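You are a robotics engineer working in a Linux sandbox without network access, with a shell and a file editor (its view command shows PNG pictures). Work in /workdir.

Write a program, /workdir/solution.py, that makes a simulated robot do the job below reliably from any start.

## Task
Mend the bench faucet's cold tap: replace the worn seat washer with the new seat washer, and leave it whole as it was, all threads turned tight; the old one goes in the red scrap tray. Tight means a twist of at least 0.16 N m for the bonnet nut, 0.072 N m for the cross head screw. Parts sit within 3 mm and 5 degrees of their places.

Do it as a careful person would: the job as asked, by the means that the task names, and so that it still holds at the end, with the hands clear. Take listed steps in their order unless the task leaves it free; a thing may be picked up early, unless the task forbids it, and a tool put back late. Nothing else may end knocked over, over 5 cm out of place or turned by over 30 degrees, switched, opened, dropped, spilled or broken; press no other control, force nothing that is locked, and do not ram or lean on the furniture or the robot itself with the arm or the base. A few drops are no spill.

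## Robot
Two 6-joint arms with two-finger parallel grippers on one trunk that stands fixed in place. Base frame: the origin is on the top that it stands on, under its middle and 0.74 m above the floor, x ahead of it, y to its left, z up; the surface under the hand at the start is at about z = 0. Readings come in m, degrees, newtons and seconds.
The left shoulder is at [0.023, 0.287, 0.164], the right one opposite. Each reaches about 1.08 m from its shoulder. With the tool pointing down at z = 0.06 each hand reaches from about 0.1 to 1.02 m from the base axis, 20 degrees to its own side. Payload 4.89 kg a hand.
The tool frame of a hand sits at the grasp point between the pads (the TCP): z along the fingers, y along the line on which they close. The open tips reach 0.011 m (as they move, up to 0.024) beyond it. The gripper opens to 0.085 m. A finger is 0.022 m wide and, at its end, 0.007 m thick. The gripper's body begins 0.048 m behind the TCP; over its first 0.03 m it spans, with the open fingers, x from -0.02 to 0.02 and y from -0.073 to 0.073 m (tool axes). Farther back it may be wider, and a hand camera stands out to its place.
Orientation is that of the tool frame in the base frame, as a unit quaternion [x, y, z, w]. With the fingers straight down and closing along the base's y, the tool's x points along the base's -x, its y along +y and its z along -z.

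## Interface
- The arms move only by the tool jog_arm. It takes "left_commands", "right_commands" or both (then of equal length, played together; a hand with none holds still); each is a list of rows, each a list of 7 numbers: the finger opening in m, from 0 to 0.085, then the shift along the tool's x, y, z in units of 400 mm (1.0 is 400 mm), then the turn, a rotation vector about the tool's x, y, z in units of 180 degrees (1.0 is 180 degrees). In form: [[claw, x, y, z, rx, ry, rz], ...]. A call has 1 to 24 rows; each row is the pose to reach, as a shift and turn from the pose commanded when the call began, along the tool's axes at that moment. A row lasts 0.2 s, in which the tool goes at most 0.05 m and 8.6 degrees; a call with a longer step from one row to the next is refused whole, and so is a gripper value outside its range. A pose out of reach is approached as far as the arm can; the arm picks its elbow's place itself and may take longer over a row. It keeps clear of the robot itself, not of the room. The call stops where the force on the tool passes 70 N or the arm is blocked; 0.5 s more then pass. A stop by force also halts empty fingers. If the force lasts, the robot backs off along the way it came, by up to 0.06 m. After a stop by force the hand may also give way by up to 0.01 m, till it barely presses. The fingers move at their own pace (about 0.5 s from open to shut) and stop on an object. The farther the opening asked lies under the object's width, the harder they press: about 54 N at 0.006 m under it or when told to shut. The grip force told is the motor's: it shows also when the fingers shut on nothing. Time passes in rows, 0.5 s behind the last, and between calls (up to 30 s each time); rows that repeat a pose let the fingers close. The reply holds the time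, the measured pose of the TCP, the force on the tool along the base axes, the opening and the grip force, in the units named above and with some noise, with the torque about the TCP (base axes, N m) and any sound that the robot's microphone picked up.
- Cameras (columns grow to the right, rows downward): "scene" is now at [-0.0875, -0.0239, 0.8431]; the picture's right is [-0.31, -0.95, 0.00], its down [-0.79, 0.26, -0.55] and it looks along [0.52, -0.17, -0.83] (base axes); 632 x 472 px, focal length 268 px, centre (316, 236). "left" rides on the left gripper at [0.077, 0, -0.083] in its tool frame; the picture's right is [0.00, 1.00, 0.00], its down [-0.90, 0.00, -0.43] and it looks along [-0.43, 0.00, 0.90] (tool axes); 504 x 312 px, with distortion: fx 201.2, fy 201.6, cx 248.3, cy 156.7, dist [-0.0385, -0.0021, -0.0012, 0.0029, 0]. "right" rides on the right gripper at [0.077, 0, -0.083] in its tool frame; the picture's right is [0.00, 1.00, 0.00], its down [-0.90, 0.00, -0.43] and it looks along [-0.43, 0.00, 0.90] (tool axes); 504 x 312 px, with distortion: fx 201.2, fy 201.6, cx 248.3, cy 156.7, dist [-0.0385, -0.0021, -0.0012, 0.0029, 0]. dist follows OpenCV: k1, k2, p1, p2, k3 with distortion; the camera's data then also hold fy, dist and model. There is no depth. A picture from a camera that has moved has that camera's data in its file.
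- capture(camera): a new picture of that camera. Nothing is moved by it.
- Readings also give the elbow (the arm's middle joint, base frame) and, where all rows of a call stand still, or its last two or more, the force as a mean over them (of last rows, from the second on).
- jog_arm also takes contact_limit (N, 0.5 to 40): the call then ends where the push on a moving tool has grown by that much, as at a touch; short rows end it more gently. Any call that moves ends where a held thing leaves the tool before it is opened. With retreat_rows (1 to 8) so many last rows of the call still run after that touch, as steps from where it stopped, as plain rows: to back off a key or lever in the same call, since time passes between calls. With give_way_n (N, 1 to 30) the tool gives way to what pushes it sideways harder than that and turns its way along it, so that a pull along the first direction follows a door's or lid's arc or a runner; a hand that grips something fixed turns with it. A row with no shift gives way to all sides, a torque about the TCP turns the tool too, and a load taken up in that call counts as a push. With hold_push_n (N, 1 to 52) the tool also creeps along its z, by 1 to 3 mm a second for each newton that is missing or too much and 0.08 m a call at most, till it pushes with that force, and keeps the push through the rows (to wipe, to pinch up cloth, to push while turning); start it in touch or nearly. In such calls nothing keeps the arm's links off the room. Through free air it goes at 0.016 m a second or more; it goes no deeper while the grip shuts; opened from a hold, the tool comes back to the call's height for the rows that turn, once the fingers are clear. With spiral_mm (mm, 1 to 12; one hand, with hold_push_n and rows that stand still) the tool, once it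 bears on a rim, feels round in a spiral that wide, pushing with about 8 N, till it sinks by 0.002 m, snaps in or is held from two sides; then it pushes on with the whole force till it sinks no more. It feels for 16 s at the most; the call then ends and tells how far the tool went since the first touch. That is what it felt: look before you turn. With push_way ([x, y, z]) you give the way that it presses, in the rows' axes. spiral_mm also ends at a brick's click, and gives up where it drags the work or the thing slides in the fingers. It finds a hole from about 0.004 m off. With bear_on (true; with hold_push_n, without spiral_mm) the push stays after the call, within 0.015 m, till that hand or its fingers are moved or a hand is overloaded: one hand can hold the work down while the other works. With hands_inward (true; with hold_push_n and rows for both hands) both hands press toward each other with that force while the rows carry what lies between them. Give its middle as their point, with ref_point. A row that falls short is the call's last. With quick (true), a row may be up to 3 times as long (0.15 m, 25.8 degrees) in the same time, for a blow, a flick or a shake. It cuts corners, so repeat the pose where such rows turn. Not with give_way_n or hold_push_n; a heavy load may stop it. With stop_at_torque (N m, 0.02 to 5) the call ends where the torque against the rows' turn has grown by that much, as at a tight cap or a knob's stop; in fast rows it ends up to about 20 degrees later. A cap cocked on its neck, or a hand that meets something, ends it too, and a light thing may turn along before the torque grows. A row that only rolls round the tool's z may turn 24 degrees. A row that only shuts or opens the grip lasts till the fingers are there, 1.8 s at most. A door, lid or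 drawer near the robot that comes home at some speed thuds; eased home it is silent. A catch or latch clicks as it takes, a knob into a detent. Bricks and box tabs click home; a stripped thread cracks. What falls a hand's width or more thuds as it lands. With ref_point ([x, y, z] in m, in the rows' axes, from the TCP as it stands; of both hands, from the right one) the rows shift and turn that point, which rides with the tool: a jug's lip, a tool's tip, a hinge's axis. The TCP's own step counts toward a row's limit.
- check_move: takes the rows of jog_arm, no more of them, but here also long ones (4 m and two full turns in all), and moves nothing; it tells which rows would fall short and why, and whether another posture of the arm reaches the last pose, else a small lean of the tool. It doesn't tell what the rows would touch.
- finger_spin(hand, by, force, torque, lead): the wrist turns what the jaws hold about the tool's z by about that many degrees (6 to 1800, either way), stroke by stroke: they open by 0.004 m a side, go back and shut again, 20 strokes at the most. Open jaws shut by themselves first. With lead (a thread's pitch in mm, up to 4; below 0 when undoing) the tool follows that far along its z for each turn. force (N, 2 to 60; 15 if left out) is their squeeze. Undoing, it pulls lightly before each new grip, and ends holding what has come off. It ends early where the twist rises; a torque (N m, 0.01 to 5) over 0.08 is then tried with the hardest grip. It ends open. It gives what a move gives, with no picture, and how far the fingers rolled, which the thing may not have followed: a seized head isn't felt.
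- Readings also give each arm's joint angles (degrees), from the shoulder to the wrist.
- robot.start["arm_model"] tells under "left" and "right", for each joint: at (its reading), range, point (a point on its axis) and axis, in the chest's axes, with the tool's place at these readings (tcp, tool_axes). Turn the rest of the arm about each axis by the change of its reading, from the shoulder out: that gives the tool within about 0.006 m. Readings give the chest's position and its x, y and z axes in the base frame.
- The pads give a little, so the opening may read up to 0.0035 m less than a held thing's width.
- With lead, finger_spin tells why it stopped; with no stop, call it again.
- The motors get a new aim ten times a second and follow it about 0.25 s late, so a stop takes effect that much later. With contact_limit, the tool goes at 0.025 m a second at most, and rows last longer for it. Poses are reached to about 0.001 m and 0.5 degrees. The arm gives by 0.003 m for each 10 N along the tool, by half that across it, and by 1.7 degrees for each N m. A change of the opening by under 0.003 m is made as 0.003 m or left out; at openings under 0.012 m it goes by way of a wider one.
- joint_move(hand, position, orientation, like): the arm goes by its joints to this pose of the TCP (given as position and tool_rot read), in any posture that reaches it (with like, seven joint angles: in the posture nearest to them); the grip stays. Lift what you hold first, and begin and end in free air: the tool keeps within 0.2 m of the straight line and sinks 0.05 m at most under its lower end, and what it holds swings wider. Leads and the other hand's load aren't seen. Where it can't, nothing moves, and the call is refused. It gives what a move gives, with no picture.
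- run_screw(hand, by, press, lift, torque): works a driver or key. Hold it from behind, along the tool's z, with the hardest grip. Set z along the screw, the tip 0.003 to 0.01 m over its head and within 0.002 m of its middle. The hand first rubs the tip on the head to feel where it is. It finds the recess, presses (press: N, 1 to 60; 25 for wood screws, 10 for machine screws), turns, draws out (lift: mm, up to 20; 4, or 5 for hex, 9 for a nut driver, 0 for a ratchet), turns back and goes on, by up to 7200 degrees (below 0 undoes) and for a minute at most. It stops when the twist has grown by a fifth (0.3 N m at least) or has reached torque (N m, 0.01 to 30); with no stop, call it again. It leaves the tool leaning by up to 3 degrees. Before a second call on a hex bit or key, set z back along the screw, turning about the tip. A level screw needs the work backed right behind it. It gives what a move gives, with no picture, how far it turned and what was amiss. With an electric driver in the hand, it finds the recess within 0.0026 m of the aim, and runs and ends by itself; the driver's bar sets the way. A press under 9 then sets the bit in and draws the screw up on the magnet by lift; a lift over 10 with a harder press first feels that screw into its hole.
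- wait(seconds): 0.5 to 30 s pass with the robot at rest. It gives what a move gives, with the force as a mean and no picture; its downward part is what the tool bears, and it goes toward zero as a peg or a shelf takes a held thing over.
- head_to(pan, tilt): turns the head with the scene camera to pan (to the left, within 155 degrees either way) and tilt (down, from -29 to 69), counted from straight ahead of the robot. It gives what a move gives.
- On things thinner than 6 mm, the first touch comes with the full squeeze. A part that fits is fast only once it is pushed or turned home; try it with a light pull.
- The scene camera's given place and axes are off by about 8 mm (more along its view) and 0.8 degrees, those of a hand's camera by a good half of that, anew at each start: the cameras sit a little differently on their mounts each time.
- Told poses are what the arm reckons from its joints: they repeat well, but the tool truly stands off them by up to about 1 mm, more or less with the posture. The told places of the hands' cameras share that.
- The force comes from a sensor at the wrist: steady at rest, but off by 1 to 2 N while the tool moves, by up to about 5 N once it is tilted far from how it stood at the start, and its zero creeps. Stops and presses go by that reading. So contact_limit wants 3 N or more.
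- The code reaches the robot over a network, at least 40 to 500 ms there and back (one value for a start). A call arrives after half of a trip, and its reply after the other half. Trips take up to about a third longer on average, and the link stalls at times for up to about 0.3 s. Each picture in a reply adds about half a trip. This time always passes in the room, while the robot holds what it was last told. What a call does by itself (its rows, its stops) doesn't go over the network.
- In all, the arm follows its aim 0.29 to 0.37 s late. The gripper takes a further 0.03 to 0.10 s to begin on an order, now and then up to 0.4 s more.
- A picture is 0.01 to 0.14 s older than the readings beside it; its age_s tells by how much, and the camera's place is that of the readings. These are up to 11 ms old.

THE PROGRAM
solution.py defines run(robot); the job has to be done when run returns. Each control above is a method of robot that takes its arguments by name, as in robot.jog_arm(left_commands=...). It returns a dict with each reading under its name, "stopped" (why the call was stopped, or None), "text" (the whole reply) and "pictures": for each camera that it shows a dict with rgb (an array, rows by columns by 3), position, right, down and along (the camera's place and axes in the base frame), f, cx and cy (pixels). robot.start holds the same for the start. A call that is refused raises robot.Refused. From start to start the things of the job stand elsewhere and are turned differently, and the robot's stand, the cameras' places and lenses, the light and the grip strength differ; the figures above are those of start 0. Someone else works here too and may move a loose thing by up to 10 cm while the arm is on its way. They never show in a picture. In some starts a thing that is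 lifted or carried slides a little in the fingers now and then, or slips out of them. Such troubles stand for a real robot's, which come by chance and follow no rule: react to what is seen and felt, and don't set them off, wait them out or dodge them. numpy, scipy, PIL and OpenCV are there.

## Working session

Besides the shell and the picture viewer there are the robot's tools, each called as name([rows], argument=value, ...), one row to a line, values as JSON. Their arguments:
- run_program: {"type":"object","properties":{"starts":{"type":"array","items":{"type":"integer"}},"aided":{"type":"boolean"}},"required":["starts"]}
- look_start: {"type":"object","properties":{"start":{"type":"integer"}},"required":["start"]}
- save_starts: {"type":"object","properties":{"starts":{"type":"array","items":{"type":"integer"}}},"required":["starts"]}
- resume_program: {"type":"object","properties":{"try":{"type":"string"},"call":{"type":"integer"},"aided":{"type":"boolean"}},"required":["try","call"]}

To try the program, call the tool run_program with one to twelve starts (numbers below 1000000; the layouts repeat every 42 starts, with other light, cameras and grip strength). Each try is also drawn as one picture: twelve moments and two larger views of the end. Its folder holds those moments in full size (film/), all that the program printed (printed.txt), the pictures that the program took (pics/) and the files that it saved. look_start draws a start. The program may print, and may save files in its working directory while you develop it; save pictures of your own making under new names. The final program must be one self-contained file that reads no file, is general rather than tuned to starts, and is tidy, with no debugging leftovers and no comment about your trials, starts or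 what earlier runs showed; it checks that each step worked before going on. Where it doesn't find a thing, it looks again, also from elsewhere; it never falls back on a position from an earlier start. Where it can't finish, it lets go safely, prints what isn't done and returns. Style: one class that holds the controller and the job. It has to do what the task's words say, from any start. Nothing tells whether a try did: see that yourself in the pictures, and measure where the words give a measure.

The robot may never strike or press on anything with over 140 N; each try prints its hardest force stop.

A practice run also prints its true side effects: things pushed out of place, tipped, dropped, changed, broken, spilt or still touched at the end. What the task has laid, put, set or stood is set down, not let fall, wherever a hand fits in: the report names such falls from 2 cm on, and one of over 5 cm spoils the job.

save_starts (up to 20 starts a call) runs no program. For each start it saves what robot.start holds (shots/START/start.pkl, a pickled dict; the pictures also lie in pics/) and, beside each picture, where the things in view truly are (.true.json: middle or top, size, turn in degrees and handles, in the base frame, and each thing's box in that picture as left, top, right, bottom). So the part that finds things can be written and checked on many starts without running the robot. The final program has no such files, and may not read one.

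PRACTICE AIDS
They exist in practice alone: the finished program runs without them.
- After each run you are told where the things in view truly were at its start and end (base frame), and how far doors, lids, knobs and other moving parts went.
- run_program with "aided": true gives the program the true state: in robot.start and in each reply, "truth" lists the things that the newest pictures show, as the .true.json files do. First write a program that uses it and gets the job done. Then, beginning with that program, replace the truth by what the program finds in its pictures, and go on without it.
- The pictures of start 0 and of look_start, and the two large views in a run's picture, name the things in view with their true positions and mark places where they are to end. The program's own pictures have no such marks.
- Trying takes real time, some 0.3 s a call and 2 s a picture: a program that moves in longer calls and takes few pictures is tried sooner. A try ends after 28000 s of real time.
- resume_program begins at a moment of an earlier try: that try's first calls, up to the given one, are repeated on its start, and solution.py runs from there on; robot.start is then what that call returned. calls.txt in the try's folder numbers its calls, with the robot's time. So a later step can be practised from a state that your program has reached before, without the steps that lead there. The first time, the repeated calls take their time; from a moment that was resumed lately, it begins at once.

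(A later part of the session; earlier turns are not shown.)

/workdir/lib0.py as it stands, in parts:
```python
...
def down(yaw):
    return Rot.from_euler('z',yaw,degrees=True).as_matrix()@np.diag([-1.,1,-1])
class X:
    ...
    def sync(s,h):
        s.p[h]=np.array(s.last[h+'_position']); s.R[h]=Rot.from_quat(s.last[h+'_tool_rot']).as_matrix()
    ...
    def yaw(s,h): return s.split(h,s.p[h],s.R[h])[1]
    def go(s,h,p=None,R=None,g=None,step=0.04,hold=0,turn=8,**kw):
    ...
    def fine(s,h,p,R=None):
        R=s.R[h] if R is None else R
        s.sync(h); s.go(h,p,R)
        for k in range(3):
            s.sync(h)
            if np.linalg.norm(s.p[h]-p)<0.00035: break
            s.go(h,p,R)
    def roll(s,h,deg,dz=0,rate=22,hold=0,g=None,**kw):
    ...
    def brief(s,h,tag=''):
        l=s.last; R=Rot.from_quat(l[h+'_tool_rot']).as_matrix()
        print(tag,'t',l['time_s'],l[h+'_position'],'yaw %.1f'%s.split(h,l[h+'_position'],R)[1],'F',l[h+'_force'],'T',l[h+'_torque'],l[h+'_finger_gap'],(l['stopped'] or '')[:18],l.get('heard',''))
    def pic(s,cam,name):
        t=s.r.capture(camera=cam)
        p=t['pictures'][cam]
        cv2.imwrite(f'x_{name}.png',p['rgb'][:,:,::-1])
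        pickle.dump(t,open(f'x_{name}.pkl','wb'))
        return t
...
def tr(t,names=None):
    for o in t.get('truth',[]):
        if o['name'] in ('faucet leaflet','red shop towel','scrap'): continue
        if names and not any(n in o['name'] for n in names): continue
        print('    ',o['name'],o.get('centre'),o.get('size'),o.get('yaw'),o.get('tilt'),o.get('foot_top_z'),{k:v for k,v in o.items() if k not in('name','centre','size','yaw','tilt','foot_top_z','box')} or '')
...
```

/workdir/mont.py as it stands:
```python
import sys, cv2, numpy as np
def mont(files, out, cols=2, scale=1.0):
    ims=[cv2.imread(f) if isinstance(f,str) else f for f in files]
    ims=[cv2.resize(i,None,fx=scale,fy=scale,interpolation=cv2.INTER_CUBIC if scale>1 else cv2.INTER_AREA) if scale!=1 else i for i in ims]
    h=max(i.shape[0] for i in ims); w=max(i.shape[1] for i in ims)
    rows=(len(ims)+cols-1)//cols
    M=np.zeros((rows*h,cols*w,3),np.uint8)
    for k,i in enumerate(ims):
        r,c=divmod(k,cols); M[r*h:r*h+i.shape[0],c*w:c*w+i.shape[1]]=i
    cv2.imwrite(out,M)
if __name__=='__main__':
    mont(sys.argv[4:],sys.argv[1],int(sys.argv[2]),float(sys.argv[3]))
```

```bash
cd /workdir && cat runs/020_start4/printed.txt | head -36
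```

```text
down t 1017.5 [0.307, -0.04, 0.2531] yaw 99.7 F [0.6, -0.3, 0.0] T [0.05, 0.1, 0.02] 0.0259 stopped in row 4 ( 
turn t 1020.6 [0.3073, -0.0399, 0.2509] yaw -80.3 F [1.3, -1.8, 5.7] T [-0.03, 0.16, 0.0] 0.0259  
  rec [ 0.3077 -0.0406  0.2509] [ 0.308  -0.0409  0.1439] yaw -80.2 [-0.9, -2.7, 14.9] [-0.19, 0.29, 0.02]
  rec [ 0.3072 -0.0404  0.2508] [ 0.3063 -0.0406  0.1438] yaw -125.1 [-2.3, -4.0, 15.1] [-0.26, 0.45, 0.03]
  rec [ 0.3068 -0.0399  0.2507] [ 0.3052 -0.0392  0.1437] yaw -170.0 [-3.4, -0.7, 16.6] [-0.05, 0.63, 0.02]
  rec [ 0.3064 -0.0398  0.2507] [ 0.3062 -0.0404  0.1437] yaw -125.0 [-2.3, -2.1, 15.5] [-0.19, 0.46, 0.0]
  rec [ 0.3077 -0.0409  0.251 ] [ 0.3077 -0.0409  0.144 ] yaw -80.2 [-0.6, -2.5, 15.4] [-0.19, 0.25, -0.01]
  rec [ 0.308  -0.0404  0.2511] [ 0.3089 -0.0398  0.1441] yaw -35.2 [1.7, -1.8, 15.3] [-0.07, 0.01, 0.0]
  rec [ 0.3083 -0.0396  0.251 ] [ 0.3089 -0.0387  0.144 ] yaw 9.8 [1.9, 1.1, 15.9] [0.16, 0.03, 0.0]
  rec [ 0.3079 -0.0394  0.25  ] [ 0.3079 -0.038   0.143 ] yaw 54.8 [0.2, 0.1, 14.6] [0.28, 0.18, 0.01]
  rec [ 0.3073 -0.0388  0.25  ] [ 0.3072 -0.0373  0.143 ] yaw 100.0 [-1.6, 0.5, 15.0] [0.27, 0.41, 0.0]
fit [ 3.07266566e-01 -3.90596737e-02  1.74186513e-03 -7.70436603e-05] [-0.0004  0.0001 -0.      0.0001  0.0003 -0.0003  0.0001 -0.0002 -0.0001
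  0.0001 -0.0001 -0.0002  0.0001  0.      0.0003  0.0004 -0.0003 -0.0001]
press t 1043.1 [0.3074, -0.0379, 0.2498] yaw 100.1 F [-0.2, -0.6, 7.1] T [0.23, 0.15, 0.0] 0.0259  
  rec [ 0.3095 -0.0391  0.2497] [ 0.309  -0.0385  0.1427] yaw 10.2 [0.6, 0.8, 7.7] [0.12, 0.16, 0.02]
  rec [ 0.3079 -0.0414  0.2495] [ 0.3078 -0.0405  0.1425] yaw -80.0 [-0.3, 0.7, 7.2] [0.17, 0.18, 0.03]
  rec [ 0.3054 -0.04    0.2493] [ 0.3053 -0.0394  0.1423] yaw -170.0 [-0.3, 0.1, 7.0] [0.25, 0.15, 0.01]
press t 1052.4 [0.3072, -0.038, 0.2495] yaw 99.8 F [0.5, 0.8, 6.9] T [0.21, 0.2, 0.01] 0.0259  
  rec [ 0.3091 -0.0393  0.2491] [ 0.309  -0.0384  0.1421] yaw 10.0 [-0.5, 0.4, 7.7] [0.16, 0.15, 0.02]
  rec [ 0.3076 -0.041   0.2488] [ 0.3075 -0.0404  0.1418] yaw -79.9 [-0.4, 0.0, 6.7] [0.15, 0.12, 0.01]
  rec [ 0.3056 -0.0401  0.2487] [ 0.3057 -0.0392  0.1417] yaw -169.9 [-0.2, 1.0, 7.4] [0.2, 0.19, 0.02]
press t 1061.6 [0.3072, -0.0378, 0.2487] yaw 99.7 F [-0.1, 1.2, 6.3] T [0.18, 0.08, 0.02] 0.0259  
  rec [ 0.3091 -0.039   0.2485] [ 0.3093 -0.0386  0.1415] yaw 10.0 [0.0, -0.3, 6.7] [0.07, 0.14, 0.03]
  rec [ 0.3075 -0.0411  0.2483] [ 0.3076 -0.0406  0.1413] yaw -79.9 [-0.3, 0.4, 7.8] [0.13, 0.23, 0.04]
  rec [ 0.3061 -0.0402  0.2481] [ 0.3058 -0.0394  0.1411] yaw -170.1 [1.0, 1.0, 7.3] [0.17, 0.08, 0.01]
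press t 1070.8 [0.3071, -0.0374, 0.248] yaw 99.7 F [0.4, 0.5, 6.3] T [0.17, 0.19, 0.02] 0.0259  
  rec [ 0.3093 -0.0391  0.2478] [ 0.309  -0.0385  0.1408] yaw 10.1 [1.2, 0.7, 7.5] [0.14, 0.05, 0.02]
  rec [ 0.3075 -0.041   0.2477] [ 0.3079 -0.0405  0.1407] yaw -79.8 [0.8, -0.3, 6.6] [0.07, 0.08, 0.02]
  rec [ 0.3053 -0.0398  0.2476] [ 0.3055 -0.0394  0.1406] yaw -170.1 [0.0, -0.4, 6.5] [0.01, 0.15, 0.02]
press t 1079.9 [0.3071, -0.0373, 0.2475] yaw 99.8 F [0.0, 0.6, 5.9] T [0.12, 0.15, 0.01] 0.0259  
  rec [ 0.3093 -0.0389  0.2473] [ 0.3091 -0.0387  0.1403] yaw 10.0 [0.0, -0.1, 6.9] [0.05, 0.15, 0.02]
  rec [ 0.3077 -0.041   0.2471] [ 0.3076 -0.0404  0.1401] yaw -80.0 [-0.2, 0.2, 7.5] [0.11, 0.2, 0.01]
  rec [ 0.3056 -0.04    0.2467] [ 0.3055 -0.0391  0.1397] yaw -169.9 [1.0, 0.4, 7.0] [0.17, 0.02, 0.02]
press t 1089.1 [0.3069, -0.0374, 0.2471] yaw 99.7 F [-0.2, 0.5, 7.8] T [0.17, 0.09, 0.02] 0.0259  
  rec [ 0.3092 -0.0389  0.2468] [ 0.3091 -0.0383  0.1398] yaw 9.9 [-0.2, -0.1, 7.4] [0.21, 0.16, 0.02]
  rec [ 0.3078 -0.0411  0.2466] [ 0.3077 -0.0405  0.1396] yaw -80.2 [0.2, 0.2, 6.6] [0.08, 0.18, 0.03]
```

```bash
cd /workdir && tail -4 runs/020_start4/calls.txt; cat lib0.py > solution.py && cat >> solution.py <<'E'
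def run(robot):
    x=X(robot)
    h='left'; x.g[h]=0
    H=np.array([0.30727,-0.03906,0.0]); Z=np.array([0,0,1.]); e=np.array([0.00174,-0.00008,0])
    x.R[h]=down(100); x.p[h]=H+0.242*Z-x.R[h]@e
    def rows(path,**kw):
        R0=x.R[h];p0=x.p[h]
        out=[[0.0,*(R0.T@(H+z*Z-(p0+R0@e))/0.4),0,0,0] for y,z in path]
        y0=x.yaw(h)
        for r,(y,z) in zip(out,path): r[4:]=[0,0,(y0-y)/180]
        x.last=robot.jog_arm(left_commands=[[float(v) for v in r] for r in out],ref_point=[float(v) for v in e],**kw)
        y,z=path[-1]; x.R[h]=down(y); x.p[h]=H+z*Z-x.R[h]@e
    x.brief(h,'start')
    for y in range(90,0,-6):
        rows([(y,0.242)]*3); x.brief(h,'t')
    for y in range(12,80,6):
        rows([(y,0.242)]*3); x.brief(h,'u')
    rows([(58,0.242),(36,0.242),(20,0.242)])
    for y in range(12,-100,-6):
        rows([(y,0.242)]*3); x.brief(h,'t')
    t=x.pic('right','a'); tr(t,['driver','head','handle'])
E

```

```text
532 1115.6 s jog_arm
533 1116.9 s jog_arm
534 1118.4 s jog_arm
535 1118.5 s capture
```

resume_program(try="020_start4", call=533, aided=true)

```text
start 4: the program ran to its end; ended at 1177 s after 48 calls; force stops 0; side effects: bf driver is still touched; picture: runs/021_start4/film.png
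truly, at the start (base frame, m): bench faucet middle [0.301, 0.018, 0.077], turned -114.0 degrees; new seat washer middle [0.24, 0.387, 0.015], turned 81.0 degrees; fluted cold handle middle [0.308, -0.04, 0.116], turned -114.0 degrees; blue button cap middle [0.308, -0.04, 0.144], turned -114.0 degrees; scrap top [0.31, -0.283, 0.004], turned -103.0 degrees; faucet leaflet middle [0.616, 0.075, 0.133], turned -90.0 degrees; short cross screwdriver middle [0.376, 0.357, 0.086], turned -80.0 degrees; red scrap tray middle [0.31, -0.283, 0.011], turned -103.0 degrees
truly, at the end (base frame, m): bench faucet middle [0.301, 0.018, 0.077], turned -114.0 degrees; fluted cold handle middle [0.308, -0.04, 0.116], turned -118.0 degrees; blue button cap middle [0.441, 0.149, 0.007], turned -114.0 degrees; bonnet nut middle [0.307, -0.04, 0.099], turned 16.0 degrees; cross head screw middle [0.307, -0.04, 0.133], turned 30.0 degrees; worn seat washer middle [0.48, 0.11, 0.006], turned -180.0 degrees; scrap top [0.31, -0.283, 0.004], turned -103.0 degrees; short cross screwdriver middle [0.307, -0.042, 0.206], turned -155.0 degrees; red scrap tray middle [0.31, -0.283, 0.011], turned -103.0 degrees; faucet leaflet middle [0.616, 0.075, 0.133], turned -90.0 degrees; red shop towel middle [0.323, -0.524, 0.018], its own corners [[0.279, -0.515, 0.001], [0.243, -0.582, 0.015], [0.361, -0.673, 0.003], [0.341, -0.397, 0.001]], 33% lying open
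.2, -0.4, 6.8] T [0.15, 0.11, -0.07] 0.0259  
u t 1147.4 [0.308, -0.0385, 0.245] yaw 59.5 F [0.5, 0.6, 6.7] T [0.11, -0.01, -0.05] 0.0259  
u t 1148.7 [0.308, -0.0374, 0.2449] yaw 65.9 F [-0.5, 0.5, 6.7] T [0.16, 0.16, -0.01] 0.0259  
u t 1150.0 [0.3078, -0.0376, 0.2449] yaw 71.8 F [-0.5, 0.1, 6.9] T [0.14, 0.14, -0.04] 0.0259  
u t 1151.2 [0.3076, -0.0377, 0.245] yaw 77.8 F [0.9, 0.5, 7.0] T [0.11, 0.05, -0.02] 0.0259  
t t 1153.8 [0.3093, -0.039, 0.2449] yaw 12.5 F [-0.6, 0.0, 7.4] T [0.13, 0.15, 0.24] 0.0259  
t t 1155.1 [0.3093, -0.0393, 0.2449] yaw 6.5 F [-0.8, 0.9, 7.1] T [0.0, 0.09, 0.24] 0.0259  
t t 1156.3 [0.3091, -0.0395, 0.2449] yaw 0.7 F [-0.8, 0.5, 6.8] T [0.04, 0.09, 0.26] 0.0259  
t t 1157.6 [0.3092, -0.0397, 0.2449] yaw -5.3 F [-0.1, 0.4, 6.9] T [0.04, 0.2, 0.32] 0.0259  
t t 1158.9 [0.3093, -0.0399, 0.2449] yaw -11.5 F [-0.4, 0.9, 7.3] T [-0.03, 0.18, 0.32] 0.0259  
t t 1160.2 [0.309, -0.0402, 0.2449] yaw -17.4 F [-0.4, 0.1, 7.7] T [0.11, 0.17, 0.35] 0.0259  
t t 1161.4 [0.3092, -0.0403, 0.2449] yaw -23.2 F [-0.5, -0.1, 7.0] T [0.15, 0.14, 0.4] 0.0259  
t t 1162.7 [0.3085, -0.0406, 0.245] yaw -29.3 F [1.3, 0.1, 6.8] T [0.07, 0.09, 0.38] 0.0259  
t t 1164.0 [0.3087, -0.0406, 0.245] yaw -35.5 F [-0.3, 0.4, 7.1] T [0.12, 0.14, 0.36] 0.0259  
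t t 1165.2 [0.3088, -0.0409, 0.245] yaw -41.5 F [-0.2, -0.3, 6.7] T [0.17, 0.18, 0.38] 0.0259  
t t 1166.5 [0.3082, -0.041, 0.245] yaw -47.2 F [0.5, -0.1, 6.6] T [0.08, 0.0, 0.44] 0.0259  
t t 1167.8 [0.3083, -0.0412, 0.245] yaw -53.2 F [-0.5, 0.0, 6.9] T [0.12, 0.19, 0.47] 0.0259  
t t 1169.0 [0.3085, -0.0409, 0.245] yaw -59.2 F [-0.4, 0.7, 7.3] T [0.03, 0.16, 0.5] 0.0259  
t t 1170.3 [0.3081, -0.0412, 0.245] yaw -65.1 F [0.0, 0.4, 6.6] T [0.12, 0.18, 0.5] 0.0259  
t t 1171.6 [0.3082, -0.0414, 0.245] yaw -71.3 F [-0.7, 0.1, 6.8] T [0.09, 0.14, 0.5] 0.0259  
t t 1172.9 [0.3078, -0.0415, 0.2449] yaw -77.0 F [0.7, 0.2, 6.8] T [0.1, 0.03, 0.53] 0.0259  
t t 1174.1 [0.3078, -0.0412, 0.2449] yaw -83.0 F [-0.4, 0.5, 7.1] T [0.11, 0.19, 0.57] 0.0259  
t t 1175.4 [0.3079, -0.0414, 0.2449] yaw -89.2 F [-0.3, 0.2, 6.8] T [0.13, 0.11, 0.54] 0.0259  
t t 1176.7 [0.3071, -0.0415, 0.2448] yaw -94.9 F [0.9, 0.3, 7.1] T [0.08, 0.06, 0.55] 0.0259  
     fluted cold handle [0.308, -0.04, 0.116] [0.04, 0.04, 0.048] -118.0 0 [0.092, 0.14] 
     cross head screw [0.307, -0.04, 0.133] [0.009, 0.009, 0.015] 30.0 0 [0.126, 0.141] 
     short cross screwdriver [0.307, -0.042, 0.206] [0.03, 0.027, 0.137] -155.0 2 [0.137, 0.275]
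```

```bash
cd /workdir && cat runs/021_start4/printed.txt
```

```text
start t 1116.9 [0.3071, -0.0378, 0.2451] yaw 99.7 F [0.1, 0.6, 5.5] T [0.15, 0.16, 0.01] 0.0259  
t t 1118.1 [0.3074, -0.0379, 0.2451] yaw 90.1 F [0.1, 0.5, 7.2] T [0.19, 0.16, 0.02] 0.0259  
t t 1119.4 [0.3075, -0.0381, 0.2451] yaw 84.2 F [0.5, 0.1, 7.0] T [0.16, 0.23, 0.02] 0.0259  
t t 1120.7 [0.3079, -0.0379, 0.245] yaw 78.1 F [0.5, 1.2, 7.1] T [0.28, 0.19, 0.03] 0.0259  
t t 1122.0 [0.3082, -0.0382, 0.245] yaw 72.2 F [-0.4, -0.4, 7.3] T [0.23, 0.13, 0.07] 0.0259  
t t 1123.2 [0.3083, -0.0382, 0.245] yaw 66.2 F [-0.1, 0.5, 7.0] T [0.1, 0.17, 0.09] 0.0259  
t t 1124.5 [0.308, -0.038, 0.245] yaw 60.1 F [1.0, 0.1, 7.2] T [0.2, 0.02, 0.08] 0.0259  
t t 1125.8 [0.3082, -0.0381, 0.245] yaw 54.3 F [-0.3, 0.1, 7.2] T [0.15, 0.13, 0.12] 0.0259  
t t 1127.0 [0.3085, -0.0384, 0.245] yaw 48.2 F [-0.7, 0.0, 7.2] T [0.15, 0.08, 0.14] 0.0259  
t t 1128.3 [0.3088, -0.0386, 0.245] yaw 42.3 F [-0.6, 0.4, 7.6] T [0.1, 0.11, 0.16] 0.0259  
t t 1129.6 [0.3091, -0.0389, 0.245] yaw 36.4 F [0.1, 0.0, 7.7] T [0.16, 0.19, 0.14] 0.0259  
t t 1130.8 [0.3094, -0.0383, 0.245] yaw 30.3 F [-0.2, 0.0, 7.0] T [0.15, 0.19, 0.21] 0.0259  
t t 1132.1 [0.3093, -0.0385, 0.245] yaw 24.6 F [-0.8, 0.5, 6.8] T [0.06, 0.08, 0.21] 0.0259  
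t t 1133.4 [0.3095, -0.0386, 0.245] yaw 18.4 F [-0.5, 0.1, 7.2] T [0.08, 0.16, 0.23] 0.0259  
t t 1134.7 [0.3092, -0.0388, 0.245] yaw 12.4 F [1.0, 0.1, 6.5] T [0.07, 0.01, 0.22] 0.0259  
t t 1135.9 [0.3095, -0.039, 0.245] yaw 6.5 F [-0.1, 0.1, 7.4] T [0.1, 0.23, 0.25] 0.0259  
u t 1137.2 [0.3092, -0.0392, 0.245] yaw 11.9 F [-0.1, 0.5, 7.7] T [0.14, 0.15, -0.02] 0.0259  
u t 1138.5 [0.3092, -0.0387, 0.245] yaw 17.5 F [-0.2, 0.7, 7.2] T [0.14, 0.04, -0.2] 0.0259  
u t 1139.8 [0.3087, -0.0389, 0.2451] yaw 23.8 F [0.5, 0.7, 6.3] T [0.11, -0.05, -0.1] 0.0259  
u t 1141.1 [0.3089, -0.0384, 0.245] yaw 29.7 F [0.3, -0.4, 6.6] T [-0.01, 0.3, -0.14] 0.0259  
u t 1142.3 [0.309, -0.0385, 0.245] yaw 35.5 F [-0.2, 0.5, 7.8] T [0.13, 0.16, -0.15] 0.0259  
u t 1143.6 [0.3087, -0.0386, 0.2451] yaw 41.8 F [-0.3, 1.1, 7.4] T [0.09, 0.15, -0.12] 0.0259  
u t 1144.9 [0.3086, -0.0384, 0.245] yaw 47.6 F [0.0, -0.1, 7.1] T [0.14, 0.13, -0.08] 0.0259  
u t 1146.2 [0.3085, -0.0385, 0.2449] yaw 53.7 F [0.2, -0.4, 6.8] T [0.15, 0.11, -0.07] 0.0259  
u t 1147.4 [0.308, -0.0385, 0.245] yaw 59.5 F [0.5, 0.6, 6.7] T [0.11, -0.01, -0.05] 0.0259  
u t 1148.7 [0.308, -0.0374, 0.2449] yaw 65.9 F [-0.5, 0.5, 6.7] T [0.16, 0.16, -0.01] 0.0259  
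u t 1150.0 [0.3078, -0.0376, 0.2449] yaw 71.8 F [-0.5, 0.1, 6.9] T [0.14, 0.14, -0.04] 0.0259  
u t 1151.2 [0.3076, -0.0377, 0.245] yaw 77.8 F [0.9, 0.5, 7.0] T [0.11, 0.05, -0.02] 0.0259  
t t 1153.8 [0.3093, -0.039, 0.2449] yaw 12.5 F [-0.6, 0.0, 7.4] T [0.13, 0.15, 0.24] 0.0259  
t t 1155.1 [0.3093, -0.0393, 0.2449] yaw 6.5 F [-0.8, 0.9, 7.1] T [0.0, 0.09, 0.24] 0.0259  
t t 1156.3 [0.3091, -0.0395, 0.2449] yaw 0.7 F [-0.8, 0.5, 6.8] T [0.04, 0.09, 0.26] 0.0259  
t t 1157.6 [0.3092, -0.0397, 0.2449] yaw -5.3 F [-0.1, 0.4, 6.9] T [0.04, 0.2, 0.32] 0.0259  
t t 1158.9 [0.3093, -0.0399, 0.2449] yaw -11.5 F [-0.4, 0.9, 7.3] T [-0.03, 0.18, 0.32] 0.0259  
t t 1160.2 [0.309, -0.0402, 0.2449] yaw -17.4 F [-0.4, 0.1, 7.7] T [0.11, 0.17, 0.35] 0.0259  
t t 1161.4 [0.3092, -0.0403, 0.2449] yaw -23.2 F [-0.5, -0.1, 7.0] T [0.15, 0.14, 0.4] 0.0259  
t t 1162.7 [0.3085, -0.0406, 0.245] yaw -29.3 F [1.3, 0.1, 6.8] T [0.07, 0.09, 0.38] 0.0259  
t t 1164.0 [0.3087, -0.0406, 0.245] yaw -35.5 F [-0.3, 0.4, 7.1] T [0.12, 0.14, 0.36] 0.0259  
t t 1165.2 [0.3088, -0.0409, 0.245] yaw -41.5 F [-0.2, -0.3, 6.7] T [0.17, 0.18, 0.38] 0.0259  
t t 1166.5 [0.3082, -0.041, 0.245] yaw -47.2 F [0.5, -0.1, 6.6] T [0.08, 0.0, 0.44] 0.0259  
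t t 1167.8 [0.3083, -0.0412, 0.245] yaw -53.2 F [-0.5, 0.0, 6.9] T [0.12, 0.19, 0.47] 0.0259  
t t 1169.0 [0.3085, -0.0409, 0.245] yaw -59.2 F [-0.4, 0.7, 7.3] T [0.03, 0.16, 0.5] 0.0259  
t t 1170.3 [0.3081, -0.0412, 0.245] yaw -65.1 F [0.0, 0.4, 6.6] T [0.12, 0.18, 0.5] 0.0259  
t t 1171.6 [0.3082, -0.0414, 0.245] yaw -71.3 F [-0.7, 0.1, 6.8] T [0.09, 0.14, 0.5] 0.0259  
t t 1172.9 [0.3078, -0.0415, 0.2449] yaw -77.0 F [0.7, 0.2, 6.8] T [0.1, 0.03, 0.53] 0.0259  
t t 1174.1 [0.3078, -0.0412, 0.2449] yaw -83.0 F [-0.4, 0.5, 7.1] T [0.11, 0.19, 0.57] 0.0259  
t t 1175.4 [0.3079, -0.0414, 0.2449] yaw -89.2 F [-0.3, 0.2, 6.8] T [0.13, 0.11, 0.54] 0.0259  
t t 1176.7 [0.3071, -0.0415, 0.2448] yaw -94.9 F [0.9, 0.3, 7.1] T [0.08, 0.06, 0.55] 0.0259  
     fluted cold handle [0.308, -0.04, 0.116] [0.04, 0.04, 0.048] -118.0 0 [0.092, 0.14] 
     cross head screw [0.307, -0.04, 0.133] [0.009, 0.009, 0.015] 30.0 0 [0.126, 0.141] 
     short cross screwdriver [0.307, -0.042, 0.206] [0.03, 0.027, 0.137] -155.0 2 [0.137, 0.275] 
```

```bash
cd /workdir && cat lib0.py > solution.py && cat >> solution.py <<'E'
def run(robot):
    x=X(robot)
    h='left'; x.g[h]=0
    H=np.array([0.30727,-0.03906,0.0]); Z=np.array([0,0,1.])
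    x.roll(h,0,-0.02,hold=1); x.sync(h)
    S=np.array([0.3773,0.3571,0])
    x.go(h,H+0.29*Z,down(0)); x.go(h,S+0.29*Z,down(-20)); x.fine(h,S+0.175*Z); x.go(h,S+0.12*Z,step=0.01,contact_limit=5); x.brief(h,'stand')
    x.roll(h,0,0,g=0.05,hold=3); x.go(h,S+0.22*Z); t=x.pic(h,'s'); tr(t)
    C=np.array([0.441,0.149,0])
    x.go(h,C+0.22*Z,down(0),g=0.04); x.fine(h,C+0.07*Z);  t=x.pic(h,'c0'); tr(t,['cap']); x.fine(h,C+0.0291*Z); x.roll(h,0,0,g=0.016,hold=4); x.brief(h,'grip')
    x.go(h,C+0.2*Z); t=x.pic(h,'c1'); tr(t,['cap']); x.go(h,H+0.2*Z,down(66)); x.fine(h,H+0.185*Z); t=x.pic('right','c2'); tr(t,['cap'])
    x.go(h,H+0.16*Z,step=0.004,contact_limit=3); x.brief(h,'touch'); t=x.pic('right','c3'); tr(t,['cap'])
    for k in range(8):
        x.roll(h,0,0.001,hold=2); x.brief(h,'push')
    t=x.pic('right','c4'); tr(t,['cap'])
    x.roll(h,0,-0.006,hold=1); x.brief(h,'back')
    for k in range(8):
        x.roll(h,0,-0.001,hold=2); x.brief(h,'pull')
    t=x.pic('right','c5'); tr(t,['cap'])
E
```

```text
(no output)
```

resume_program(try="020_start4", call=534, aided=true)

```text
start 4: the program ran to its end; ended at 1177 s after 51 calls; force stops 0; side effects: bf index is still touched; picture: runs/022_start4/film.png
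truly, at the start (base frame, m): bench faucet middle [0.301, 0.018, 0.077], turned -114.0 degrees; new seat washer middle [0.24, 0.387, 0.015], turned 81.0 degrees; fluted cold handle middle [0.308, -0.04, 0.116], turned -114.0 degrees; blue button cap middle [0.308, -0.04, 0.144], turned -114.0 degrees; scrap top [0.31, -0.283, 0.004], turned -103.0 degrees; faucet leaflet middle [0.616, 0.075, 0.133], turned -90.0 degrees; short cross screwdriver middle [0.376, 0.357, 0.086], turned -80.0 degrees; red scrap tray middle [0.31, -0.283, 0.011], turned -103.0 degrees
truly, at the end (base frame, m): bench faucet middle [0.301, 0.018, 0.077], turned -114.0 degrees; fluted cold handle middle [0.308, -0.04, 0.116], turned -114.0 degrees; blue button cap middle [0.307, -0.04, 0.152], turned -48.0 degrees; bonnet nut middle [0.307, -0.04, 0.099], turned 16.0 degrees; cross head screw middle [0.307, -0.04, 0.133], turned 134.0 degrees; worn seat washer middle [0.48, 0.11, 0.006], turned -180.0 degrees; scrap top [0.31, -0.283, 0.004], turned -103.0 degrees; red scrap tray middle [0.31, -0.283, 0.011], turned -103.0 degrees; faucet leaflet middle [0.616, 0.075, 0.133], turned -90.0 degrees; short cross screwdriver middle [0.378, 0.357, 0.086], turned -80.0 degrees; faucet parts board middle [0.314, 0.367, 0.03], turned -80.0 degrees; red shop towel middle [0.323, -0.524, 0.018], its own corners [[0.279, -0.515, 0.001], [0.243, -0.582, 0.015], [0.361, -0.673, 0.003], [0.341, -0.397, 0.001]], 33% lying open
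59] 
     red scrap tray [0.31, -0.283, 0.011] [0.14, 0.1, 0.022] -103.0 0 [0.0, 0.022] 
     blue button cap [0.441, 0.149, 0.007] [0.022, 0.022, 0.014] -114.0 0 [0.0, 0.014] 
grip t 1145.1 [0.4405, 0.1489, 0.0295] yaw 0.0 F [0.9, 0.0, -0.2] T [-0.01, 0.13, 0.01] 0.0221  
     blue button cap [0.441, 0.149, 0.178] [0.022, 0.022, 0.014] -114.0 0 [0.171, 0.184] 
     blue button cap [0.307, -0.04, 0.162] [0.022, 0.022, 0.014] -48.0 1 [0.155, 0.169] 
touch t 1155.0 [0.3075, -0.0394, 0.1684] yaw 65.8 F [1.0, 0.4, -0.6] T [0.0, 0.09, 0.02] 0.0221 stopped in row 7 ( 
     blue button cap [0.307, -0.04, 0.146] [0.022, 0.022, 0.014] -48.0 0 [0.139, 0.153] 
push t 1156.4 [0.3076, -0.0393, 0.1681] yaw 65.8 F [0.9, 1.1, 1.3] T [0.04, 0.05, 0.03] 0.0221  
push t 1157.7 [0.3072, -0.0389, 0.1672] yaw 65.8 F [4.0, 0.3, 0.2] T [0.09, 0.08, 0.03] 0.0221  
push t 1158.9 [0.3073, -0.0387, 0.1662] yaw 65.8 F [1.7, 0.0, -0.6] T [0.02, 0.13, 0.02] 0.0221  
push t 1160.2 [0.3073, -0.0387, 0.1662] yaw 65.8 F [1.1, 0.3, 2.0] T [0.03, 0.14, 0.02] 0.0221  
push t 1161.5 [0.3073, -0.0387, 0.1662] yaw 65.8 F [0.7, 0.8, 4.4] T [0.05, 0.15, 0.03] 0.0221  
push t 1162.8 [0.3073, -0.0388, 0.1661] yaw 65.8 F [-0.2, 1.3, 7.2] T [0.05, 0.11, 0.01] 0.0221  
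push t 1164.0 [0.3073, -0.0388, 0.1661] yaw 65.8 F [-0.4, 2.0, 9.3] T [0.06, 0.17, 0.03] 0.0221  
push t 1165.3 [0.3073, -0.0388, 0.1661] yaw 65.8 F [-0.7, 2.4, 11.9] T [0.08, 0.19, 0.02] 0.0221  
     blue button cap [0.307, -0.04, 0.144] [0.022, 0.022, 0.014] -48.0 0 [0.137, 0.15] 
back t 1166.5 [0.3073, -0.0388, 0.1662] yaw 65.8 F [0.6, 0.2, 0.2] T [-0.02, 0.1, 0.03] 0.0221  
pull t 1167.8 [0.3074, -0.0388, 0.1673] yaw 65.8 F [0.7, 0.0, -0.7] T [0.0, 0.11, 0.01] 0.0221  
pull t 1169.0 [0.3075, -0.0388, 0.1681] yaw 65.8 F [1.0, 0.1, -0.4] T [-0.02, 0.13, 0.01] 0.0221  
pull t 1170.3 [0.3074, -0.0389, 0.1689] yaw 65.8 F [0.8, -0.1, -1.0] T [0.01, 0.12, 0.02] 0.0221  
pull t 1171.6 [0.3077, -0.0389, 0.1709] yaw 65.8 F [0.4, 0.1, -1.3] T [-0.03, 0.06, 0.02] 0.0221  
pull t 1172.9 [0.3074, -0.0389, 0.1721] yaw 65.8 F [0.5, -0.1, -0.8] T [0.03, 0.09, 0.02] 0.0221  
pull t 1174.1 [0.3074, -0.039, 0.1729] yaw 65.8 F [0.6, -0.2, -1.6] T [0.04, 0.1, 0.01] 0.0221  
pull t 1175.4 [0.3076, -0.0388, 0.1738] yaw 65.8 F [0.3, -0.2, -1.0] T [0.02, 0.04, 0.01] 0.0221  
pull t 1176.7 [0.3075, -0.039, 0.1749] yaw 65.8 F [0.3, 0.1, -1.1] T [-0.02, 0.05, 0.02] 0.0221  
     blue button cap [0.307, -0.04, 0.152] [0.022, 0.022, 0.014] -48.0 0 [0.145, 0.159]
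```

```bash
cd /workdir && cat runs/022_start4/printed.txt
```

```text
stand t 1130.3 [0.3777, 0.3577, 0.1241] yaw -20.3 F [0.4, -0.4, 0.3] T [0.04, 0.04, 0.01] 0.0259 stopped in row 6 ( 
     bench faucet [0.301, 0.018, 0.077] [0.25, 0.188, 0.155] -114.0 0 [0.0, 0.155] 
     fluted cold handle [0.308, -0.04, 0.116] [0.04, 0.04, 0.048] -114.0 0 [0.092, 0.14] 
     blue button cap [0.441, 0.149, 0.007] [0.022, 0.022, 0.014] -114.0 0 [0.0, 0.014] 
     bonnet nut [0.307, -0.04, 0.099] [0.028, 0.032, 0.026] 16.0 0 [0.086, 0.113] 
     cross head screw [0.307, -0.04, 0.133] [0.009, 0.009, 0.015] 134.0 0 [0.126, 0.141] 
     worn seat washer [0.48, 0.11, 0.006] [0.014, 0.014, 0.011] -180.0 0 [0.0, 0.011] 
     short cross screwdriver [0.378, 0.357, 0.086] [0.03, 0.027, 0.137] -80.0 2 [0.016, 0.155] 
     faucet parts board [0.314, 0.367, 0.03] [0.24, 0.3, 0.059] -80.0 0 [0.0, 0.059] 
     red scrap tray [0.31, -0.283, 0.011] [0.14, 0.1, 0.022] -103.0 0 [0.0, 0.022] 
     blue button cap [0.441, 0.149, 0.007] [0.022, 0.022, 0.014] -114.0 0 [0.0, 0.014] 
grip t 1145.1 [0.4405, 0.1489, 0.0295] yaw 0.0 F [0.9, 0.0, -0.2] T [-0.01, 0.13, 0.01] 0.0221  
     blue button cap [0.441, 0.149, 0.178] [0.022, 0.022, 0.014] -114.0 0 [0.171, 0.184] 
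     blue button cap [0.307, -0.04, 0.162] [0.022, 0.022, 0.014] -48.0 1 [0.155, 0.169] 
touch t 1155.0 [0.3075, -0.0394, 0.1684] yaw 65.8 F [1.0, 0.4, -0.6] T [0.0, 0.09, 0.02] 0.0221 stopped in row 7 ( 
     blue button cap [0.307, -0.04, 0.146] [0.022, 0.022, 0.014] -48.0 0 [0.139, 0.153] 
push t 1156.4 [0.3076, -0.0393, 0.1681] yaw 65.8 F [0.9, 1.1, 1.3] T [0.04, 0.05, 0.03] 0.0221  
push t 1157.7 [0.3072, -0.0389, 0.1672] yaw 65.8 F [4.0, 0.3, 0.2] T [0.09, 0.08, 0.03] 0.0221  
push t 1158.9 [0.3073, -0.0387, 0.1662] yaw 65.8 F [1.7, 0.0, -0.6] T [0.02, 0.13, 0.02] 0.0221  
push t 1160.2 [0.3073, -0.0387, 0.1662] yaw 65.8 F [1.1, 0.3, 2.0] T [0.03, 0.14, 0.02] 0.0221  
push t 1161.5 [0.3073, -0.0387, 0.1662] yaw 65.8 F [0.7, 0.8, 4.4] T [0.05, 0.15, 0.03] 0.0221  
push t 1162.8 [0.3073, -0.0388, 0.1661] yaw 65.8 F [-0.2, 1.3, 7.2] T [0.05, 0.11, 0.01] 0.0221  
push t 1164.0 [0.3073, -0.0388, 0.1661] yaw 65.8 F [-0.4, 2.0, 9.3] T [0.06, 0.17, 0.03] 0.0221  
push t 1165.3 [0.3073, -0.0388, 0.1661] yaw 65.8 F [-0.7, 2.4, 11.9] T [0.08, 0.19, 0.02] 0.0221  
     blue button cap [0.307, -0.04, 0.144] [0.022, 0.022, 0.014] -48.0 0 [0.137, 0.15] 
back t 1166.5 [0.3073, -0.0388, 0.1662] yaw 65.8 F [0.6, 0.2, 0.2] T [-0.02, 0.1, 0.03] 0.0221  
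pull t 1167.8 [0.3074, -0.0388, 0.1673] yaw 65.8 F [0.7, 0.0, -0.7] T [0.0, 0.11, 0.01] 0.0221  
pull t 1169.0 [0.3075, -0.0388, 0.1681] yaw 65.8 F [1.0, 0.1, -0.4] T [-0.02, 0.13, 0.01] 0.0221  
pull t 1170.3 [0.3074, -0.0389, 0.1689] yaw 65.8 F [0.8, -0.1, -1.0] T [0.01, 0.12, 0.02] 0.0221  
pull t 1171.6 [0.3077, -0.0389, 0.1709] yaw 65.8 F [0.4, 0.1, -1.3] T [-0.03, 0.06, 0.02] 0.0221  
pull t 1172.9 [0.3074, -0.0389, 0.1721] yaw 65.8 F [0.5, -0.1, -0.8] T [0.03, 0.09, 0.02] 0.0221  
pull t 1174.1 [0.3074, -0.039, 0.1729] yaw 65.8 F [0.6, -0.2, -1.6] T [0.04, 0.1, 0.01] 0.0221  
pull t 1175.4 [0.3076, -0.0388, 0.1738] yaw 65.8 F [0.3, -0.2, -1.0] T [0.02, 0.04, 0.01] 0.0221  
pull t 1176.7 [0.3075, -0.039, 0.1749] yaw 65.8 F [0.3, 0.1, -1.1] T [-0.02, 0.05, 0.02] 0.0221  
     blue button cap [0.307, -0.04, 0.152] [0.022, 0.022, 0.014] -48.0 0 [0.145, 0.159] 
```

```bash
cd /workdir && python - <<'E'
import json,pickle,numpy as np,collections
S=collections.defaultdict(set); P=[]
for s in range(42):
    for c in ('scene','left','right'):
        for o in json.load(open(f'shots/{s}/pics/000_{c}.true.json'))['things']:
            if 'size' in o: S[o['name']].add((tuple(o['size']),tuple(o.get('foot_top_z',())),o.get('tilt')))
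    st=pickle.load(open(f'shots/{s}/start.pkl','rb'))
    P.append(st['left_position']+st['right_position']+st['left_tool_rot']+st['chest position'])
for k,v in S.items(): print(k,len(v),sorted(v)[:6])
P=np.array(P); print(P.min(0),P.max(0))
print([ (k,v) for k,v in st['pictures']['left'].items() if k!='rgb'])
from mont import mont
mont([f'shots/{s}/pics/000_scene.png' for s in (1,3,9,10,18,21,27,33,36)],'v/m.png',3,0.9)
E
```

```text
bench faucet 1 [((0.25, 0.188, 0.155), (0.0, 0.155), 0)]
fluted cold handle 1 [((0.04, 0.04, 0.048), (0.092, 0.14), 0)]
blue button cap 1 [((0.022, 0.022, 0.014), (0.137, 0.15), 0)]
scrap 1 [((0.134, 0.094), (), None)]
faucet leaflet 1 [((0.42, 0.193, 0.265), (0.0, 0.265), 0)]
short cross screwdriver 1 [((0.03, 0.027, 0.137), (0.017, 0.154), 1)]
red scrap tray 1 [((0.14, 0.1, 0.022), (0.0, 0.022), 0)]
faucet parts board 1 [((0.24, 0.3, 0.059), (0.0, 0.059), 0)]
new seat washer 1 [((0.014, 0.014, 0.011), (0.009, 0.02), 0)]
[ 3.808e-01 -8.340e-02  2.973e-01  3.842e-01 -6.110e-01  3.209e-01
 -2.000e-03  1.000e+00 -2.000e-03 -1.000e-03 -2.000e-04 -2.000e-04
  1.638e-01] [5.690e-01 4.728e-01 4.254e-01 5.859e-01 5.760e-02 4.219e-01 1.000e-03
 1.000e+00 1.000e-03 1.000e-03 3.000e-04 2.000e-04 1.642e-01]
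[('position', array([ 0.3965, -0.0283,  0.4806])), ('right', array([-6.e-04,  1.e+00,  6.e-04])), ('down', array([9.029e-01, 3.000e-04, 4.298e-01])), ('along', array([ 4.298e-01,  8.000e-04, -9.029e-01])), ('f', 201.2), ('cx', 248.3), ('cy', 156.7), ('fy', 201.6), ('dist', array([-0.0385, -0.0021, -0.0012,  0.0029,  0.    ])), ('model', 'radial'), ('age_s', 0.036)]
```

View /workdir/v/m.png

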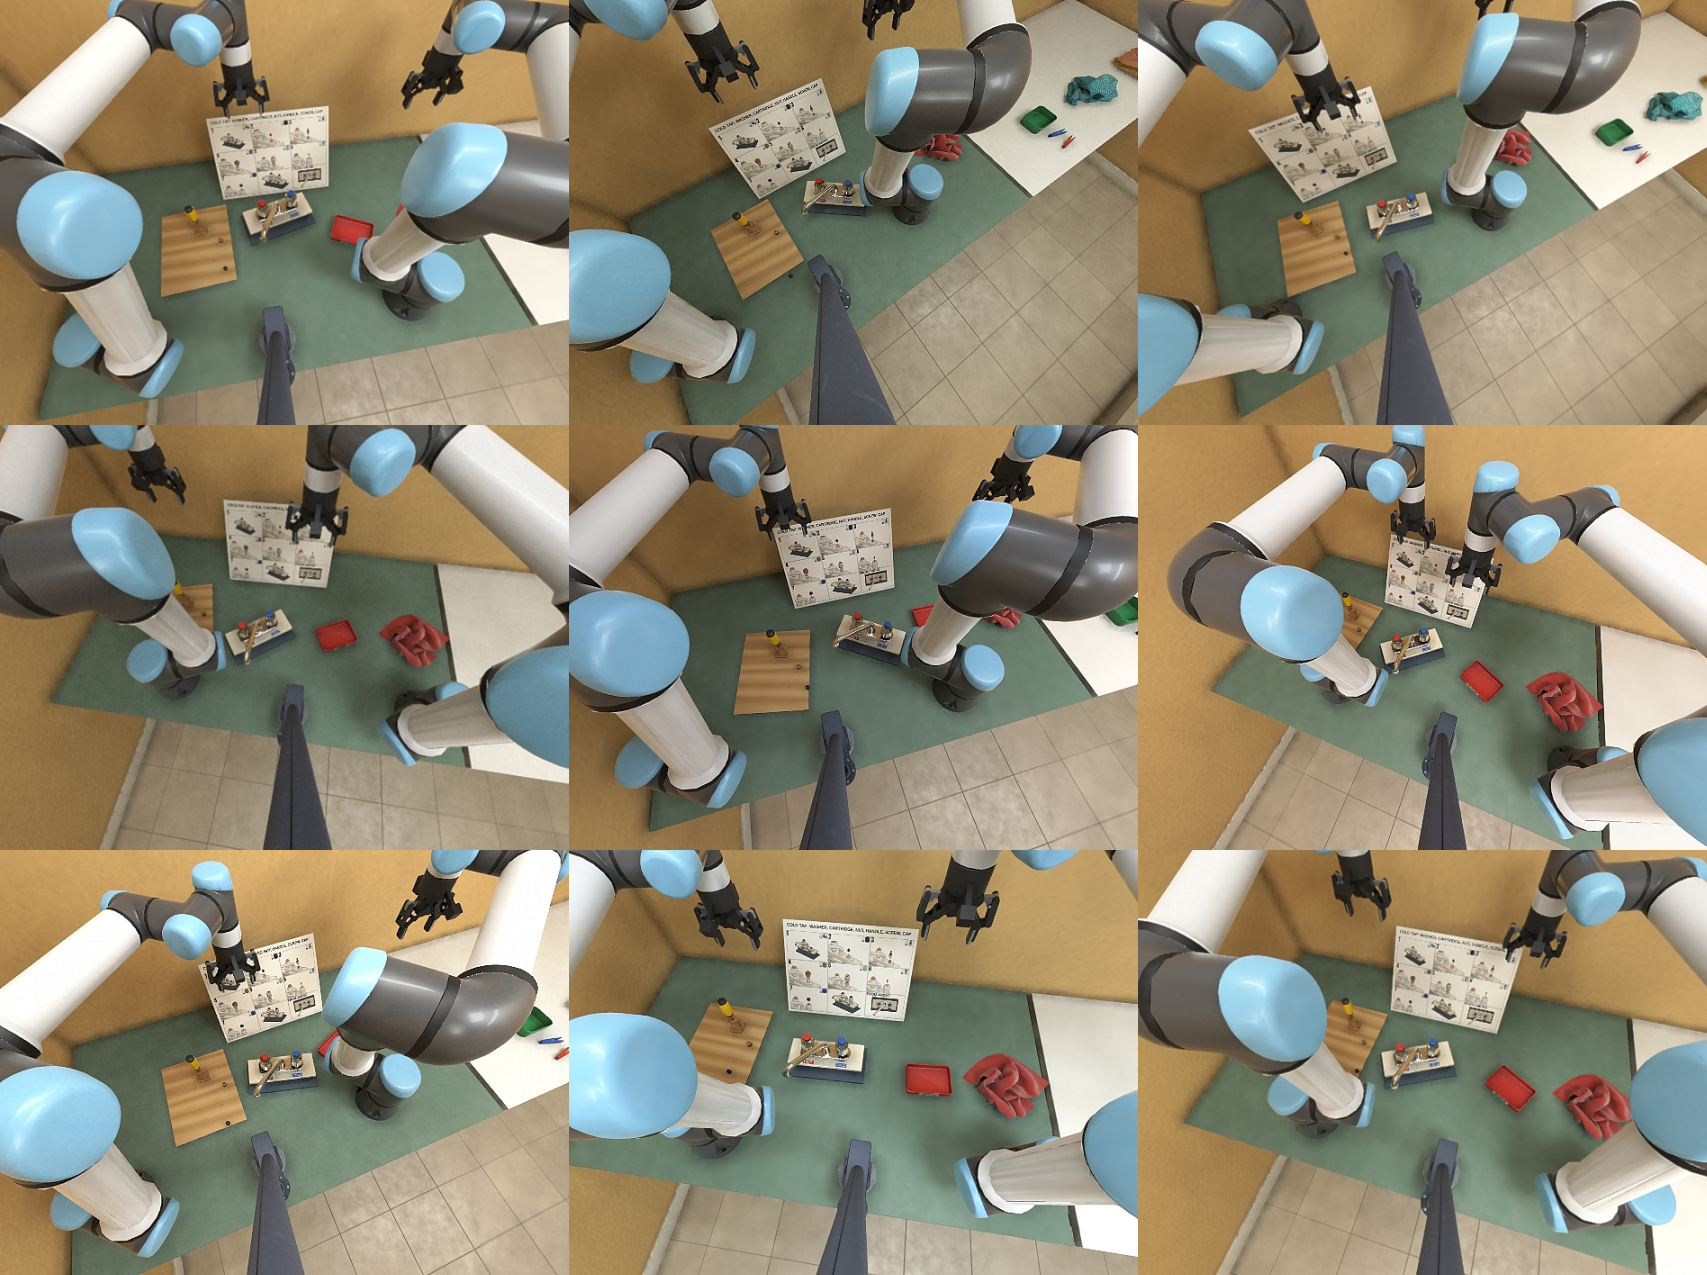

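```bash
cd /workdir && cat lib0.py > solution.py && cat >> solution.py <<'E'
def run(robot):
    x=X(robot); Z=np.array([0,0,1.]); T={}
    def pic(h,name):
        t=x.r.capture(camera=h); p=t['pictures'][h]
        cv2.imwrite(f'x_{name}.png',p['rgb'][:,:,::-1])
        t['pose']=(x.last[h+'_position'],x.last[h+'_tool_rot']); t['gap']=x.last[h+'_finger_gap']
        pickle.dump(t,open(f'x_{name}.pkl','wb'))
        for o in t['truth']:
            if 'centre' in o:
                if o['name'] in T and np.linalg.norm(np.array(o['centre'])-T[o['name']]['centre'])>0.003: print('MOVED',name,o['name'],T[o['name']]['centre'],o['centre'])
                T[o['name']]=o
    def C(n): return np.array(T[n]['centre'])*[1,1,0]
    t0=time.time()
    x.go('left',x.p['left']*[1,1,0]+0.42*Z); x.go('right',x.p['right']*[1,1,0]+0.42*Z)
    for h,y in sorted([('left',0.22),('right',-0.25)],key=lambda a:-abs(a[1]-x.p[a[0]][1])*np.sign(a[1]*(a[1]-x.p[a[0]][1]))):
        x.go(h,[0.30,y,0.42],down(0),step=0.045)
    pic('left','overL'); pic('right','overR')
    w=T.get('new seat washer'); print('washer',w and {k:w[k] for k in w if k!='box'},'board',T['faucet parts board']['centre'],T['faucet parts board']['yaw'])
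    try:
        x.go('right',C('red scrap tray')+[0,0,0.22]); pic('right','tray')
        x.go('right',C('red scrap tray')+[0,0,0.35]); x.go('right',[0.35,-0.6,0.35])
        H=C('blue button cap'); h='left'; fy=T['bench faucet']['yaw']
        x.go(h,H+0.3*Z,down(0))
        for k,(yaw,z) in enumerate([(0,0.3),(0,0.21),(90,0.21),(-90,0.21),(-160,0.21),(-160,0.3)]):
            x.go(h,H+z*Z,down(yaw)); pic(h,f'cap{k}')
        S=C('short cross screwdriver')
        x.go(h,S+0.3*Z,down(0)); pic(h,'drv0'); x.go(h,S+0.21*Z,down(0)); pic(h,'drv1'); x.go(h,S+0.21*Z,down(-90)); pic(h,'drv2')
        if w:
            W=C('new seat washer'); d=W[:2]-[0.06,0.42]; r=np.linalg.norm(d)
            if r>0.27:
                x.go(h,W+0.25*Z,down(-90)); pic(h,'w0'); x.go(h,W+0.12*Z); pic(h,'w1'); x.go(h,W+0.06*Z); pic(h,'w2')
            else:
                a=np.degrees(np.arctan2(d[1],d[0])); q=np.array([*(np.array([0.06,0.42])+d/r*0.28),0.25]); x.go(h,q,down(a)); pic(h,'w0')
    except Exception as ex: print('FAIL',str(ex)[:600])
    print('real',time.time()-t0,x.last['time_s'])
E
```

```text
(no output)
```

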